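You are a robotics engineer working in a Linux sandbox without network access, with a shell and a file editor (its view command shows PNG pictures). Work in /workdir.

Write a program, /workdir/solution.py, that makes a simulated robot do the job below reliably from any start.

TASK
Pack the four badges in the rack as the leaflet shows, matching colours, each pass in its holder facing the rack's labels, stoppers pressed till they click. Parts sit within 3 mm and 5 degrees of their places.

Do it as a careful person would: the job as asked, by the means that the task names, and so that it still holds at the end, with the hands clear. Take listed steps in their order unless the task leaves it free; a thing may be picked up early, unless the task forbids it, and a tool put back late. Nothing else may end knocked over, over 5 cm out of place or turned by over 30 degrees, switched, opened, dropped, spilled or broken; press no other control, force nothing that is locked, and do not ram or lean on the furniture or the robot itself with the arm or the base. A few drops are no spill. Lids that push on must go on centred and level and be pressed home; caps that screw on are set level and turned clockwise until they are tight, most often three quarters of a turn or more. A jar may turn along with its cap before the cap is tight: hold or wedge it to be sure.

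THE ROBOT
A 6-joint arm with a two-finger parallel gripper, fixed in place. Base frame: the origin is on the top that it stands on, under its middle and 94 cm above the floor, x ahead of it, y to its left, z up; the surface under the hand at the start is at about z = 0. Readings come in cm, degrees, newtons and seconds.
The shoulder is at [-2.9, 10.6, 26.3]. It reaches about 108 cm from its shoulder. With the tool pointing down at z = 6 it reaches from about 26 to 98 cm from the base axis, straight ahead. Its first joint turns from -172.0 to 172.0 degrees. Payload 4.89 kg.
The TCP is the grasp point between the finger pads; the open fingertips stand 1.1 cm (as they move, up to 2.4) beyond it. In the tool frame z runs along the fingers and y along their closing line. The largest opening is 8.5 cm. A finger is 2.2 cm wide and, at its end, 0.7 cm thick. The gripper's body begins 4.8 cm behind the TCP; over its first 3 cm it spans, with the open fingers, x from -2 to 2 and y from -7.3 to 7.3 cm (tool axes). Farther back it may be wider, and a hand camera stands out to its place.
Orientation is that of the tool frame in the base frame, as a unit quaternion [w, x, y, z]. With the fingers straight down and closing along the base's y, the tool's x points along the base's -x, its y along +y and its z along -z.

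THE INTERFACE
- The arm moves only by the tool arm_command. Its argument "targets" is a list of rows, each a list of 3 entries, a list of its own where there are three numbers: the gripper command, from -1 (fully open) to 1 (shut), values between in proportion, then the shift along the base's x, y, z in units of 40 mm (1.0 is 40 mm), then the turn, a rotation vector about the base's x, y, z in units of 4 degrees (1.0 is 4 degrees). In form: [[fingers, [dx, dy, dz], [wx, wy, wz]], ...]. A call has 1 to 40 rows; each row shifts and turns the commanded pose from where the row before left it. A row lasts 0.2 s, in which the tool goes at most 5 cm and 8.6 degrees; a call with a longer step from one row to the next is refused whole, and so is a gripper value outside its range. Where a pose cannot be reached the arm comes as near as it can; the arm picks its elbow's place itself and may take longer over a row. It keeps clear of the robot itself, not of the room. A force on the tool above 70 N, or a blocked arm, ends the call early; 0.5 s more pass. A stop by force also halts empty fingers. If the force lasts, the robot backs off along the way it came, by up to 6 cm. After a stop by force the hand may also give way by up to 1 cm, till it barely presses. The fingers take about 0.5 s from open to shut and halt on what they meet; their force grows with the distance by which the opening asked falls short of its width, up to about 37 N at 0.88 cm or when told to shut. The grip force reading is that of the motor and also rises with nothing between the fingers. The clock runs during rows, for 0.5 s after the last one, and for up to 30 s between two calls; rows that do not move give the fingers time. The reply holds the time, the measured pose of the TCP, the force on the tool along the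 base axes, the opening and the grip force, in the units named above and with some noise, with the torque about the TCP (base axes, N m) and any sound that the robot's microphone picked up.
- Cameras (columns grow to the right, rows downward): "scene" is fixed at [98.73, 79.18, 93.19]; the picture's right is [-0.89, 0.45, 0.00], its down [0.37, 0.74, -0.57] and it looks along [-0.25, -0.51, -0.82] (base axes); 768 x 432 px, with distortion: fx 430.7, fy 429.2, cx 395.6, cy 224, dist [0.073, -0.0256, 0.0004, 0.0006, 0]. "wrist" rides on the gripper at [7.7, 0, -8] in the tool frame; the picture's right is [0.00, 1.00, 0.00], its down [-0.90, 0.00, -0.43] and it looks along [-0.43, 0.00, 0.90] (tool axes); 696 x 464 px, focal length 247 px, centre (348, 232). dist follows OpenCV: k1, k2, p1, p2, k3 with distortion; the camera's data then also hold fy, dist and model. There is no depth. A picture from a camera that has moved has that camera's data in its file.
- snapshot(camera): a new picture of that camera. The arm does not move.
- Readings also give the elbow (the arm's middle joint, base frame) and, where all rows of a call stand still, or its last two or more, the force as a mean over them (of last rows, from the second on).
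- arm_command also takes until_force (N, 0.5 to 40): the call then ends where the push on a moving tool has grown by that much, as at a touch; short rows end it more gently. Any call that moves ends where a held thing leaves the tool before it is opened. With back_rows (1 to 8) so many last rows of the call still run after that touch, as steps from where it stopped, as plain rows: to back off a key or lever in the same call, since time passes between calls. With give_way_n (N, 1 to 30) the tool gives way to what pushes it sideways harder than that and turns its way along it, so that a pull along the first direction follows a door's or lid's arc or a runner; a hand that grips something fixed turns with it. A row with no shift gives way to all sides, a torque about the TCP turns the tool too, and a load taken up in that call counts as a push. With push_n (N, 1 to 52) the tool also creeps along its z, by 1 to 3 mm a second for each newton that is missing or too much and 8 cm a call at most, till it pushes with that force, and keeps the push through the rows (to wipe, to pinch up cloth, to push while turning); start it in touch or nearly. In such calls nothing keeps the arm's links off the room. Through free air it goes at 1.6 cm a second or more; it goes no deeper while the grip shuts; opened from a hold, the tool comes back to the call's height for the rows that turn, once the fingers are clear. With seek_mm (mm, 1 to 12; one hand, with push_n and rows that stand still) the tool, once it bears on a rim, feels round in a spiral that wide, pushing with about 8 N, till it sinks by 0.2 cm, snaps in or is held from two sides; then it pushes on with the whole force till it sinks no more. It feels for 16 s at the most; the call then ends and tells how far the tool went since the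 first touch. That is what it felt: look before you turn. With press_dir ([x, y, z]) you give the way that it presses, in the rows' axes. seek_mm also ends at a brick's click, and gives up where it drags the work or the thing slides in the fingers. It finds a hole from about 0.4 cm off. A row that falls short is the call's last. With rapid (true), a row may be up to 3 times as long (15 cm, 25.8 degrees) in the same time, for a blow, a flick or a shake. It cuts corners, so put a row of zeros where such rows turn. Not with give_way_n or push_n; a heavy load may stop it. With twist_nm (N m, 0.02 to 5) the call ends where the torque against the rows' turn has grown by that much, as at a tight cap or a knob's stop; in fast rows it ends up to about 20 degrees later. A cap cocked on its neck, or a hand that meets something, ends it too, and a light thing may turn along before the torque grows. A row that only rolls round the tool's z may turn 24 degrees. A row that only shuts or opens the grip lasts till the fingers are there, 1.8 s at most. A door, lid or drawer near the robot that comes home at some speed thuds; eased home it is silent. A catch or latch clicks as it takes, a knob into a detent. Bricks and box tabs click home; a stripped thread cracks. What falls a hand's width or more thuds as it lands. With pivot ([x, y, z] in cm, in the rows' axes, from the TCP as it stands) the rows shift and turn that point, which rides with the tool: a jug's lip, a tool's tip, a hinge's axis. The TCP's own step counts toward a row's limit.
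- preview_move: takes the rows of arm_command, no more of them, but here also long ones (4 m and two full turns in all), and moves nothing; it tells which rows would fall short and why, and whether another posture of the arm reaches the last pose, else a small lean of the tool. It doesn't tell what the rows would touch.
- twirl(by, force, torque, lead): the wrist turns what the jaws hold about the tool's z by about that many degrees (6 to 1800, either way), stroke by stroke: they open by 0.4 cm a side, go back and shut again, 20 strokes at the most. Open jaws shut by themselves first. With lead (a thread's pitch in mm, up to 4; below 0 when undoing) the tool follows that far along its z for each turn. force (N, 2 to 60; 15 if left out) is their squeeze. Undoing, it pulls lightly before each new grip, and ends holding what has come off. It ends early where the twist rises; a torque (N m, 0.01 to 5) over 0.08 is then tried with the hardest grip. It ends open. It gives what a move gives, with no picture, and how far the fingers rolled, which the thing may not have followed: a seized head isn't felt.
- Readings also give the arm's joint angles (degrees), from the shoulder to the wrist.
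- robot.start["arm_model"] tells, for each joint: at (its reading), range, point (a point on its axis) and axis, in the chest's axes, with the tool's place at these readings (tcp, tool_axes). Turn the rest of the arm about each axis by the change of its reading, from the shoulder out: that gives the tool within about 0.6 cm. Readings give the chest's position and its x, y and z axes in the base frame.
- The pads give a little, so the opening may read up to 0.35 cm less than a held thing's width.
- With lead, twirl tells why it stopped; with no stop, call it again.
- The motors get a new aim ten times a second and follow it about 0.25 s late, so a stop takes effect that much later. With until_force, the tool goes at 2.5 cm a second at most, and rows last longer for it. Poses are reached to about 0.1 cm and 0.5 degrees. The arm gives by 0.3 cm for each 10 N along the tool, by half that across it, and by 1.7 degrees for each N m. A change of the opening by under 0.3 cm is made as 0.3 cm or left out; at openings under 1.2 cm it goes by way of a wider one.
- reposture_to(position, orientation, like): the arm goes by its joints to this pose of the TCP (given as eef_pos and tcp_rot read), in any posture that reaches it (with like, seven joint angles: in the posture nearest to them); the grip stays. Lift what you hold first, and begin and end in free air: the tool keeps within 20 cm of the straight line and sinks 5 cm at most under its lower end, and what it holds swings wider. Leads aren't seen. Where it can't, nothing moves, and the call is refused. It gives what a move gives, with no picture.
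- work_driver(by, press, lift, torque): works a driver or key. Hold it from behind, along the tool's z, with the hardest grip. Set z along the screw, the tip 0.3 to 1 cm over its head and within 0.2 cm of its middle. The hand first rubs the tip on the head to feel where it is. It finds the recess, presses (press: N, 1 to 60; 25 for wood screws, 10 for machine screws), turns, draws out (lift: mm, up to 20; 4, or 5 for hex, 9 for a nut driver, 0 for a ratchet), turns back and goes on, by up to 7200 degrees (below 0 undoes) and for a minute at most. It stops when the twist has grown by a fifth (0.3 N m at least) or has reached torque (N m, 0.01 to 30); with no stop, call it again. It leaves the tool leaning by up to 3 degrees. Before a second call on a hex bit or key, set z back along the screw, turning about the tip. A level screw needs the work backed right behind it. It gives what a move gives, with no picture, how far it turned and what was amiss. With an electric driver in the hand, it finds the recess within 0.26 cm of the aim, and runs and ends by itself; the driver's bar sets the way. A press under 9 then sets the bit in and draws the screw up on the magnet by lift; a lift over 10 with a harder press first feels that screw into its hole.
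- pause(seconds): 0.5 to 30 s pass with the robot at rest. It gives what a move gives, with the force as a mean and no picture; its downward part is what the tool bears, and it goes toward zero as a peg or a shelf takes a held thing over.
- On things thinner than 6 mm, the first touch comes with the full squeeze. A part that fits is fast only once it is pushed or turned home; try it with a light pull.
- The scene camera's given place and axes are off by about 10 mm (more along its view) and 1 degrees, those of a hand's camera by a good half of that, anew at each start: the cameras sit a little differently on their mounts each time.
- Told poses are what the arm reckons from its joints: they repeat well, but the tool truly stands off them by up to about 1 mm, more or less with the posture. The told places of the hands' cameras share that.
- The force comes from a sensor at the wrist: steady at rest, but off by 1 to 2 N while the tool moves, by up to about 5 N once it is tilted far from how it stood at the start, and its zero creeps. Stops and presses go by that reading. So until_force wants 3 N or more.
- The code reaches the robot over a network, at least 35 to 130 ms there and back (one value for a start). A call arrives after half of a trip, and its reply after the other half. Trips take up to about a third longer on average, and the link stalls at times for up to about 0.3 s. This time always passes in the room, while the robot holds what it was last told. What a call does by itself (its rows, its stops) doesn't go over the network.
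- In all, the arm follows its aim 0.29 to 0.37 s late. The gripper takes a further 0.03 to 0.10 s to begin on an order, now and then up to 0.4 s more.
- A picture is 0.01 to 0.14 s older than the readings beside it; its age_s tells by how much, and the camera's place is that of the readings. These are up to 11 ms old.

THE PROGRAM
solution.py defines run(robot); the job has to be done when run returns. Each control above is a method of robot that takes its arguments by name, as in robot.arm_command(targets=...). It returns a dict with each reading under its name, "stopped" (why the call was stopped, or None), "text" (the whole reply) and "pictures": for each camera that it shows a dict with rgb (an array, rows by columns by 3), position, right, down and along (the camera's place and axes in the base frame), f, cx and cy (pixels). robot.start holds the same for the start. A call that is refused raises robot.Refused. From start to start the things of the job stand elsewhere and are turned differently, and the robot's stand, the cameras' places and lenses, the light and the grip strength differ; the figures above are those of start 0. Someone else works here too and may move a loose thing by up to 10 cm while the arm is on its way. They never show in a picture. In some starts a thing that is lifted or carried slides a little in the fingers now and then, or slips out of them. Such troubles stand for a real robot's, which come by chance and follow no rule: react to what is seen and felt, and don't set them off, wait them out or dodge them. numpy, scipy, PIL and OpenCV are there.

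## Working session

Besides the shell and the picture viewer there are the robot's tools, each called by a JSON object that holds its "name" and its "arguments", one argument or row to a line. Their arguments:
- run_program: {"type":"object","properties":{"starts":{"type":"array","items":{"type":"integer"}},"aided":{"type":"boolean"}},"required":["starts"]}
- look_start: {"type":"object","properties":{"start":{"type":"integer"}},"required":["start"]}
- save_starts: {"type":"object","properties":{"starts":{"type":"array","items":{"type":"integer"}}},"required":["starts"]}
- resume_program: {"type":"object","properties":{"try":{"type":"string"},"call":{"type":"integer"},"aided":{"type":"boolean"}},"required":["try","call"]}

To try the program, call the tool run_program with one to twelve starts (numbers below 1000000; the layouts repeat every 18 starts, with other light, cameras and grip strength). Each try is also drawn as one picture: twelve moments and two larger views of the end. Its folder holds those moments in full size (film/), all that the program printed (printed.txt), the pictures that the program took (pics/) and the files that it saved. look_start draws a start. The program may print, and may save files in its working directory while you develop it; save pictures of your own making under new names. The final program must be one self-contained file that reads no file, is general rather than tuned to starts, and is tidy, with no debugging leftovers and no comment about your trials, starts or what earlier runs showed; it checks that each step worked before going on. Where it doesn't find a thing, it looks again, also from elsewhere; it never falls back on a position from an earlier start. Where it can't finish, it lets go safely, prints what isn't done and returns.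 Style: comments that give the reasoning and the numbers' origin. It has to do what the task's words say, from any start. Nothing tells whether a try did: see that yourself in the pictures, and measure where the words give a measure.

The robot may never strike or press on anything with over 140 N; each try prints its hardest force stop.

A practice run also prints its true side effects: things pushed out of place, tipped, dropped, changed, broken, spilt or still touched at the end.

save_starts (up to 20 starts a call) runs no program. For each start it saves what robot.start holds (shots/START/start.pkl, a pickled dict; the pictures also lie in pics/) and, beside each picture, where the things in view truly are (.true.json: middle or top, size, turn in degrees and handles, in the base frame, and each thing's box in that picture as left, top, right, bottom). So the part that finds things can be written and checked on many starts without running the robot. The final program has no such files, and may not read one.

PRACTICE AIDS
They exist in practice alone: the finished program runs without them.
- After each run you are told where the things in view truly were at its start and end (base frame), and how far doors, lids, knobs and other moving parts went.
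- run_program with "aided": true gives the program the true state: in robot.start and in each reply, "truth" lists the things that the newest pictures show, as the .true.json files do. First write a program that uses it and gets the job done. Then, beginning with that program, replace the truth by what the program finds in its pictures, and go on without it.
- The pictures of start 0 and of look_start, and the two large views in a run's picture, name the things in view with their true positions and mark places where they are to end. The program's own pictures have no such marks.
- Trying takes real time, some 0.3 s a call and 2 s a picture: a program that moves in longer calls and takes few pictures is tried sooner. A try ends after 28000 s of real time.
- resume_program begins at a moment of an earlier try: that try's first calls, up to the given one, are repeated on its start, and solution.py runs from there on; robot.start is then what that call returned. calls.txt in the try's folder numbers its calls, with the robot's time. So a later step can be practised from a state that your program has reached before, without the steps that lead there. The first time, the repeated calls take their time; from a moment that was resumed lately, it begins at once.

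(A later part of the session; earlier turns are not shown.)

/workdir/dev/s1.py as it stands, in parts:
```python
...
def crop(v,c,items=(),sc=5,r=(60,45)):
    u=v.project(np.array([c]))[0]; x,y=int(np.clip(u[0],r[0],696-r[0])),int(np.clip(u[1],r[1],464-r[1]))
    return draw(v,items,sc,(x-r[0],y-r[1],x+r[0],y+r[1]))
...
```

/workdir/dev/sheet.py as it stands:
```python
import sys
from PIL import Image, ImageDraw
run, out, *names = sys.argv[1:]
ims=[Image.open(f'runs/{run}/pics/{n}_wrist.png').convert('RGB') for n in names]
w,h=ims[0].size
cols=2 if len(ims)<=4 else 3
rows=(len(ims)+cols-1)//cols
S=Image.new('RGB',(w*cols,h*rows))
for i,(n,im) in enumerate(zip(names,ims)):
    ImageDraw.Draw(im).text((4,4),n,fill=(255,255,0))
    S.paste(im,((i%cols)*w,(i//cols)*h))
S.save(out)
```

{"name": "resume_program", "arguments": {
  "try": "070_start241",
  "call": 380,
  "aided": true
}}

```text
start 241: the program ran to its end; ended at 929 s after 3 calls; force stops 0; side effects: none; picture: runs/074_start241/film.png
truly, at the start (base frame, cm): clear badge sleeve middle [100.0, 10.1, 6.8], turned 121.0 degrees; orange lanyard bundle middle [52.5, 66.6, 6.2], turned 130.0 degrees; visitor pass middle [47.6, 46.7, 5.3], turned 149.0 degrees; clear badge sleeve middle [94.5, 19.2, 6.8], turned 121.0 degrees; black lanyard bundle middle [58.9, 71.9, 6.2], turned 130.0 degrees; staff pass middle [44.6, 41.6, 5.3], turned 149.0 degrees; clear badge sleeve middle [93.5, 6.2, 6.8], turned 121.0 degrees; blue lanyard bundle middle [46.3, 74.0, 6.2], turned 130.0 degrees; contractor pass middle [54.2, 42.8, 5.3], turned 149.0 degrees; clear badge sleeve middle [88.0, 15.3, 6.8], turned 121.0 degrees; green lanyard bundle middle [52.8, 79.3, 6.2], turned 130.0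 degrees; press pass middle [51.2, 37.9, 5.3], turned 149.0 degrees; sleeve stopper middle [67.7, 22.2, 0.9], turned 81.0 degrees; sleeve stopper middle [63.7, 31.2, 0.9], turned -84.0 degrees; sleeve stopper middle [78.9, 22.5, 0.9], turned -120.0 degrees; sleeve stopper middle [98.4, 42.3, 0.9], turned 50.0 degrees
truly, at the end (base frame, cm): clear badge sleeve middle [63.3, 57.1, 7.0], turned 135.0 degrees; orange lanyard bundle middle [85.4, 35.0, 6.7], turned 135.0 degrees; clear badge sleeve middle [70.7, 49.7, 7.0], turned 135.0 degrees; black lanyard bundle middle [78.1, 42.3, 6.7], turned 135.0 degrees; clear badge sleeve middle [78.1, 42.4, 7.0], turned 135.0 degrees; blue lanyard bundle middle [70.8, 49.8, 6.7], turned 135.0 degrees; contractor pass middle [70.7, 49.8, 6.2], turned 135.0 degrees; clear badge sleeve middle [85.4, 35.1, 7.0], turned 135.0 degrees; green lanyard bundle middle [63.3, 57.1, 6.7], turned 135.0 degrees; sleeve stopper middle [78.1, 42.4, 13.1], turned 135.0 degrees; sleeve stopper middle [85.4, 35.1, 13.1], turned -45.0 degrees; sleeve stopper middle [70.7, 49.7, 13.1], turned -45.0 degrees; sleeve stopper middle [63.3, 57.1, 13.1], turned -45.0 degrees; badge packing rack middle [74.3, 46.1, 2.0], turned 135.0 degrees; holder stand middle [52.7, 73.0, 1.4], turned 130.0 degrees; pass stand middle [49.5, 42.3, 1.6], turned 149.0 degrees
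mount from the model [-13.   69.9  -4.4]
visitor pass [-15.7   0.    6.2] yaw 1 tilt 0
staff pass [-5.37  0.    6.2 ] yaw 0 tilt 0
contractor pass [ 5.16 -0.07  6.2 ] yaw 0 tilt 1
press pass [15.49  0.07  6.2 ] yaw 0 tilt 0
pass stand [14.85 20.22  1.6 ] yaw 14 tilt 0
```

{"name": "resume_program", "arguments": {
  "try": "070_start243",
  "call": 383,
  "aided": true
}}

```text
start 243: the program ran to its end; ended at 944 s after 6 calls; force stops 0; side effects: none; picture: runs/075_start243/film.png
truly, at the start (base frame, cm): clear badge sleeve middle [58.1, -57.8, 6.8], turned 64.0 degrees; orange lanyard bundle middle [100.7, -2.1, 6.2], turned 63.0 degrees; visitor pass middle [87.0, -4.7, 5.3], turned 35.0 degrees; clear badge sleeve middle [62.8, -48.3, 6.8], turned 64.0 degrees; black lanyard bundle middle [108.2, -5.9, 6.2], turned 63.0 degrees; staff pass middle [83.5, 0.3, 5.3], turned 35.0 degrees; clear badge sleeve middle [51.3, -54.4, 6.8], turned 64.0 degrees; blue lanyard bundle middle [105.0, 6.5, 6.2], turned 63.0 degrees; contractor pass middle [80.7, -9.0, 5.3], turned 35.0 degrees; clear badge sleeve middle [56.0, -44.9, 6.8], turned 64.0 degrees; green lanyard bundle middle [112.5, 2.7, 6.2], turned 63.0 degrees; press pass middle [77.4, -4.3, 5.3], turned 35.0 degrees; sleeve stopper middle [75.6, 2.6, 0.9], turned -151.0 degrees; sleeve stopper middle [55.4, -22.2, 0.9], turned -83.0 degrees; sleeve stopper middle [47.0, -30.6, 0.9], turned -162.0 degrees; sleeve stopper middle [60.1, -10.1, 0.9], turned -22.0 degrees
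truly, at the end (base frame, cm): clear badge sleeve middle [70.4, -35.8, 7.0], turned 45.0 degrees; orange lanyard bundle middle [70.3, -35.8, 6.7], turned 45.0 degrees; visitor pass middle [70.3, -35.9, 6.2], turned 45.0 degrees; clear badge sleeve middle [77.8, -28.5, 7.0], turned 45.0 degrees; black lanyard bundle middle [77.7, -28.5, 6.7], turned 45.0 degrees; staff pass middle [77.7, -28.5, 6.2], turned 45.0 degrees; clear badge sleeve middle [85.1, -21.2, 7.0], turned 45.0 degrees; blue lanyard bundle middle [85.0, -21.2, 6.7], turned 45.0 degrees; contractor pass middle [85.0, -21.1, 6.2], turned 45.0 degrees; clear badge sleeve middle [92.4, -13.7, 7.0], turned 45.0 degrees; green lanyard bundle middle [92.4, -13.7, 6.7], turned 45.0 degrees; press pass middle [92.4, -13.7, 6.2], turned 45.0 degrees; sleeve stopper middle [70.4, -35.8, 13.1], turned -134.0 degrees; sleeve stopper middle [85.1, -21.2, 13.1], turned -135.0 degrees; sleeve stopper middle [77.8, -28.5, 13.1], turned -135.0 degrees; sleeve stopper middle [92.4, -13.7, 13.1], turned 45.0 degrees
mount from the model [-50.   24.3  -9.9]
visitor pass [-15.7   0.    6.2] yaw 0 tilt 0
staff pass [-5.23  0.    6.2 ] yaw 0 tilt 1
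contractor pass [5.16 0.07 6.2 ] yaw 0 tilt 0
press pass [15.63  0.07  6.2 ] yaw 0 tilt 0
pass stand [14.99 13.86  1.6 ] yaw -10 tilt 0
```

{"name": "resume_program", "arguments": {
  "try": "070_start244",
  "call": 372,
  "aided": true
}}

```text
start 244: the program ran to its end; ended at 945 s after 6 calls; force stops 0; side effects: none; picture: runs/076_start244/film.png
truly, at the start (base frame, cm): clear badge sleeve middle [69.7, -20.5, 6.8], turned 85.0 degrees; orange lanyard bundle middle [69.2, 54.2, 6.2], turned 55.0 degrees; visitor pass middle [58.8, 37.6, 5.3], turned 126.0 degrees; clear badge sleeve middle [70.7, -10.0, 6.8], turned 85.0 degrees; black lanyard bundle middle [76.1, 49.4, 6.2], turned 55.0 degrees; staff pass middle [53.9, 34.1, 5.3], turned 126.0 degrees; clear badge sleeve middle [62.1, -19.8, 6.8], turned 85.0 degrees; blue lanyard bundle middle [74.7, 62.1, 6.2], turned 55.0 degrees; contractor pass middle [63.2, 31.4, 5.3], turned 126.0 degrees; clear badge sleeve middle [63.1, -9.3, 6.8], turned 85.0 degrees; green lanyard bundle middle [81.6, 57.2, 6.2], turned 55.0 degrees; press pass middle [58.6, 28.1, 5.3], turned 126.0 degrees; sleeve stopper middle [58.3, 17.2, 0.9], turned 161.0 degrees; sleeve stopper middle [71.0, 15.2, 0.9], turned -171.0 degrees; sleeve stopper middle [54.2, -1.2, 0.9], turned -114.0 degrees; sleeve stopper middle [64.8, 1.7, 0.9], turned 129.0 degrees
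truly, at the end (base frame, cm): clear badge sleeve middle [80.1, 14.8, 7.0], turned 90.0 degrees; orange lanyard bundle middle [80.2, 4.4, 6.7], turned 90.0 degrees; visitor pass middle [80.2, 4.4, 6.2], turned 91.0 degrees; clear badge sleeve middle [80.1, 4.4, 7.0], turned 90.0 degrees; black lanyard bundle middle [80.1, 14.7, 6.7], turned 90.0 degrees; staff pass middle [80.1, 14.7, 6.2], turned 90.0 degrees; clear badge sleeve middle [80.1, 25.3, 7.0], turned 90.0 degrees; blue lanyard bundle middle [80.2, 25.3, 6.7], turned 90.0 degrees; contractor pass middle [80.1, 25.3, 6.2], turned 90.0 degrees; clear badge sleeve middle [80.1, 35.6, 7.0], turned 90.0 degrees; green lanyard bundle middle [80.1, 35.6, 6.7], turned 90.0 degrees; press pass middle [80.1, 35.5, 6.2], turned 90.0 degrees; sleeve stopper middle [80.1, 25.3, 13.1], turned 90.0 degrees; sleeve stopper middle [80.1, 35.6, 13.1], turned -90.0 degrees; sleeve stopper middle [80.1, 14.8, 13.1], turned -90.0 degrees; sleeve stopper middle [80.1, 4.4, 13.1], turned 90.0 degrees
mount from the model [-35.5  -5.4  -6.6]
visitor pass [-15.6  -0.1   6.2] yaw 1 tilt 0
staff pass [-5.3  0.   6.2] yaw 0 tilt 1
contractor pass [5.3 0.  6.2] yaw 0 tilt 0
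press pass [15.5  0.   6.2] yaw 0 tilt 0
```

```bash
cd /workdir; cp data/final_070.py solution.py; cmp solution.py runs/070_start246/solution.py && echo "identical to the tried program"; python -c "import solution; print(solution.run)"; grep -n "truth\|open(\|pickle" solution.py; for s in 238 246; do echo == $s; cat runs/070_start$s/printed.txt; ls runs/070_start$s/pics/*.png | xargs -n1 basename | sed 's/_wrist.png//' | tr '\n' ' '; echo; done; python - <<'E'
from PIL import Image
Image.open('/tmp/s244.png').resize((1392,928)).save('/tmp/s244s.png')
E
python dev/sheet.py 070_start244 /tmp/t.png 353 362 370 372 381 383 390 394 400; python -c "
from PIL import Image
Image.open('/tmp/t.png').resize((1392,928)).save('/tmp/s244s.png')"
```

```text
identical to the tried program
<function run at 0x7f95ec1a9440>
== 238
Setback: a part slipped out of the fingers
All four badges are packed.
000_scene.png 000 004 006 009 011 014 016 019 021 024 027 030 032 035 037 040 043 047 055 069 077 091 098 111 119 130 133 136 138 140 144 150 163 170 182 189 201 207 219 221 224 230 253 259 282 288 311 317 339 346 349 351 353 355 357 359 361 363 366 369 375 384 390 399 405 413 419 
== 246
Setback: the grip read 0.0 cm
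All four badges are packed.
000_scene.png 000 004 006 009 011 014 016 019 021 024 026 029 031 034 037 041 049 064 072 085 093 114 121 133 135 139 146 158 165 177 184 196 203 214 216 219 226 249 255 277 284 306 313 335 341 350 356 365 372 375 381 390 396 
```

View /tmp/s244s.png

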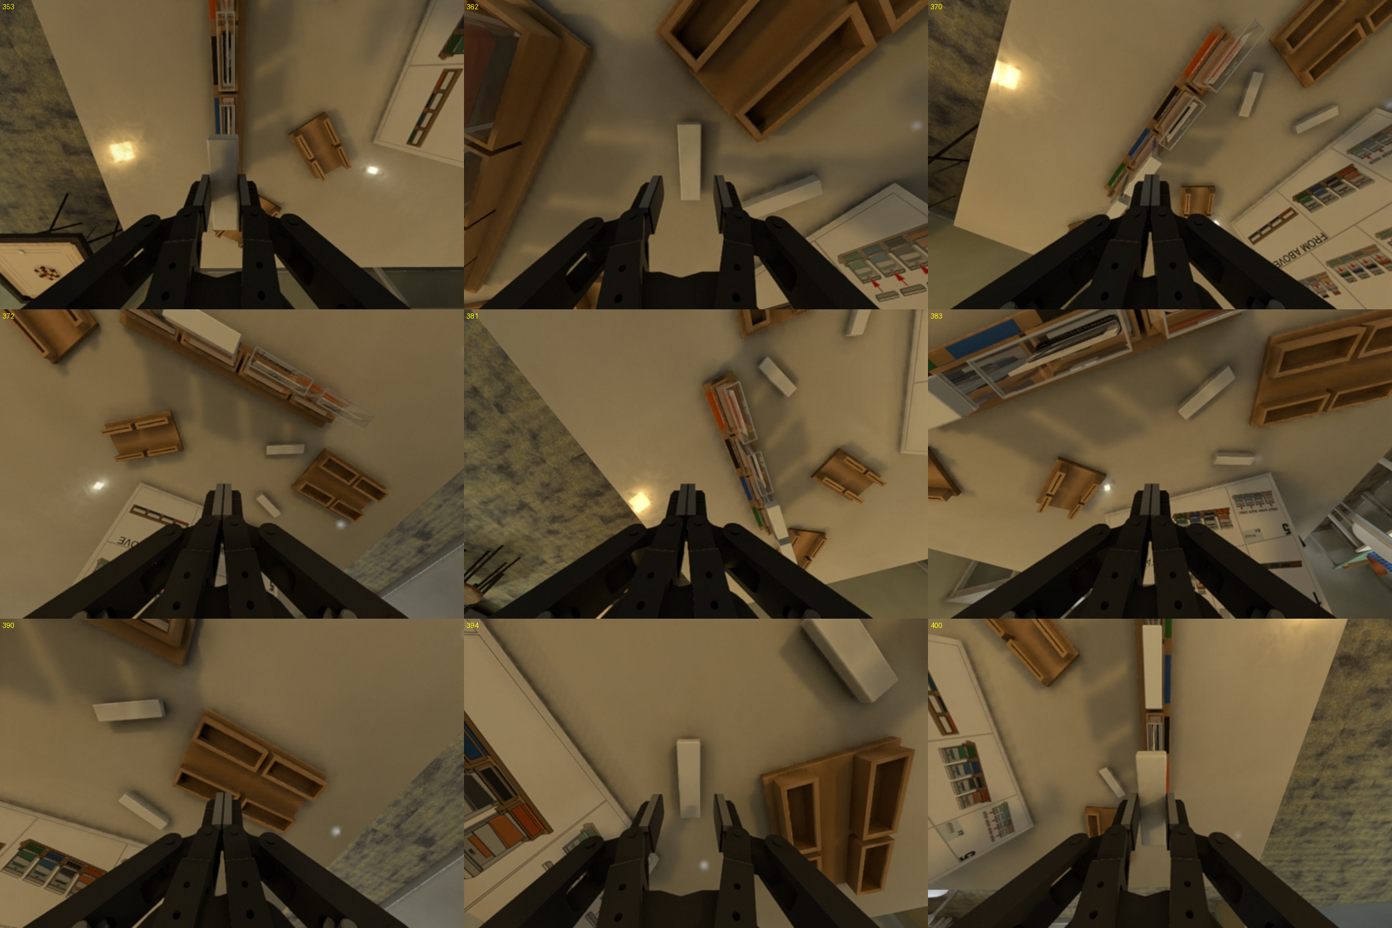

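```bash
cd /workdir; python dev/sheet.py 070_start238 /tmp/a.png 339 346 349; python dev/sheet.py 070_start246 /tmp/b.png 365 372 375; python - <<'E'
from PIL import Image
S=Image.new('RGB',(1392,928))
a=Image.open('/tmp/a.png'); b=Image.open('/tmp/b.png')
for r,im in enumerate((a,b)):
    for i in range(3):
        t=im.crop(((i%2)*696,(i//2)*464,(i%2+1)*696,(i//2+1)*464)).resize((464,309))
        S.paste(t,(i*464,r*309))
S.crop((0,0,1392,618)).save('/tmp/c.png')
E
cmp solution.py data/final_070.py && echo same
```

```text
same
```

View /tmp/c.png

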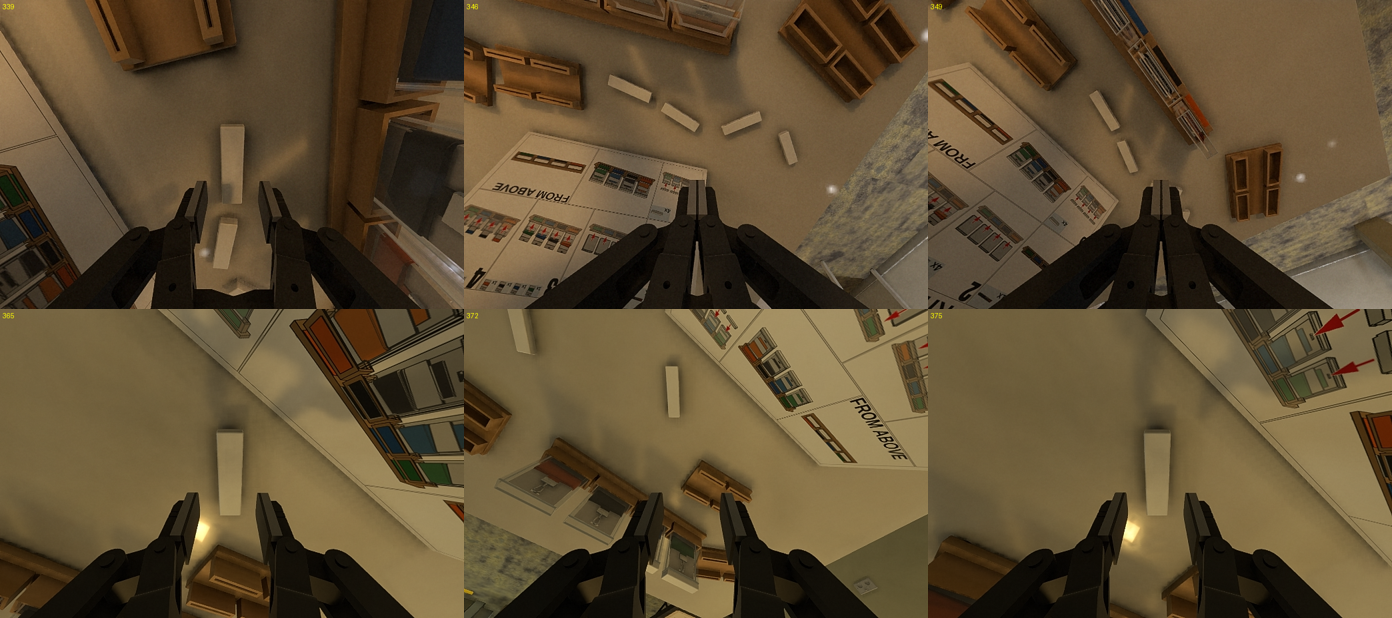

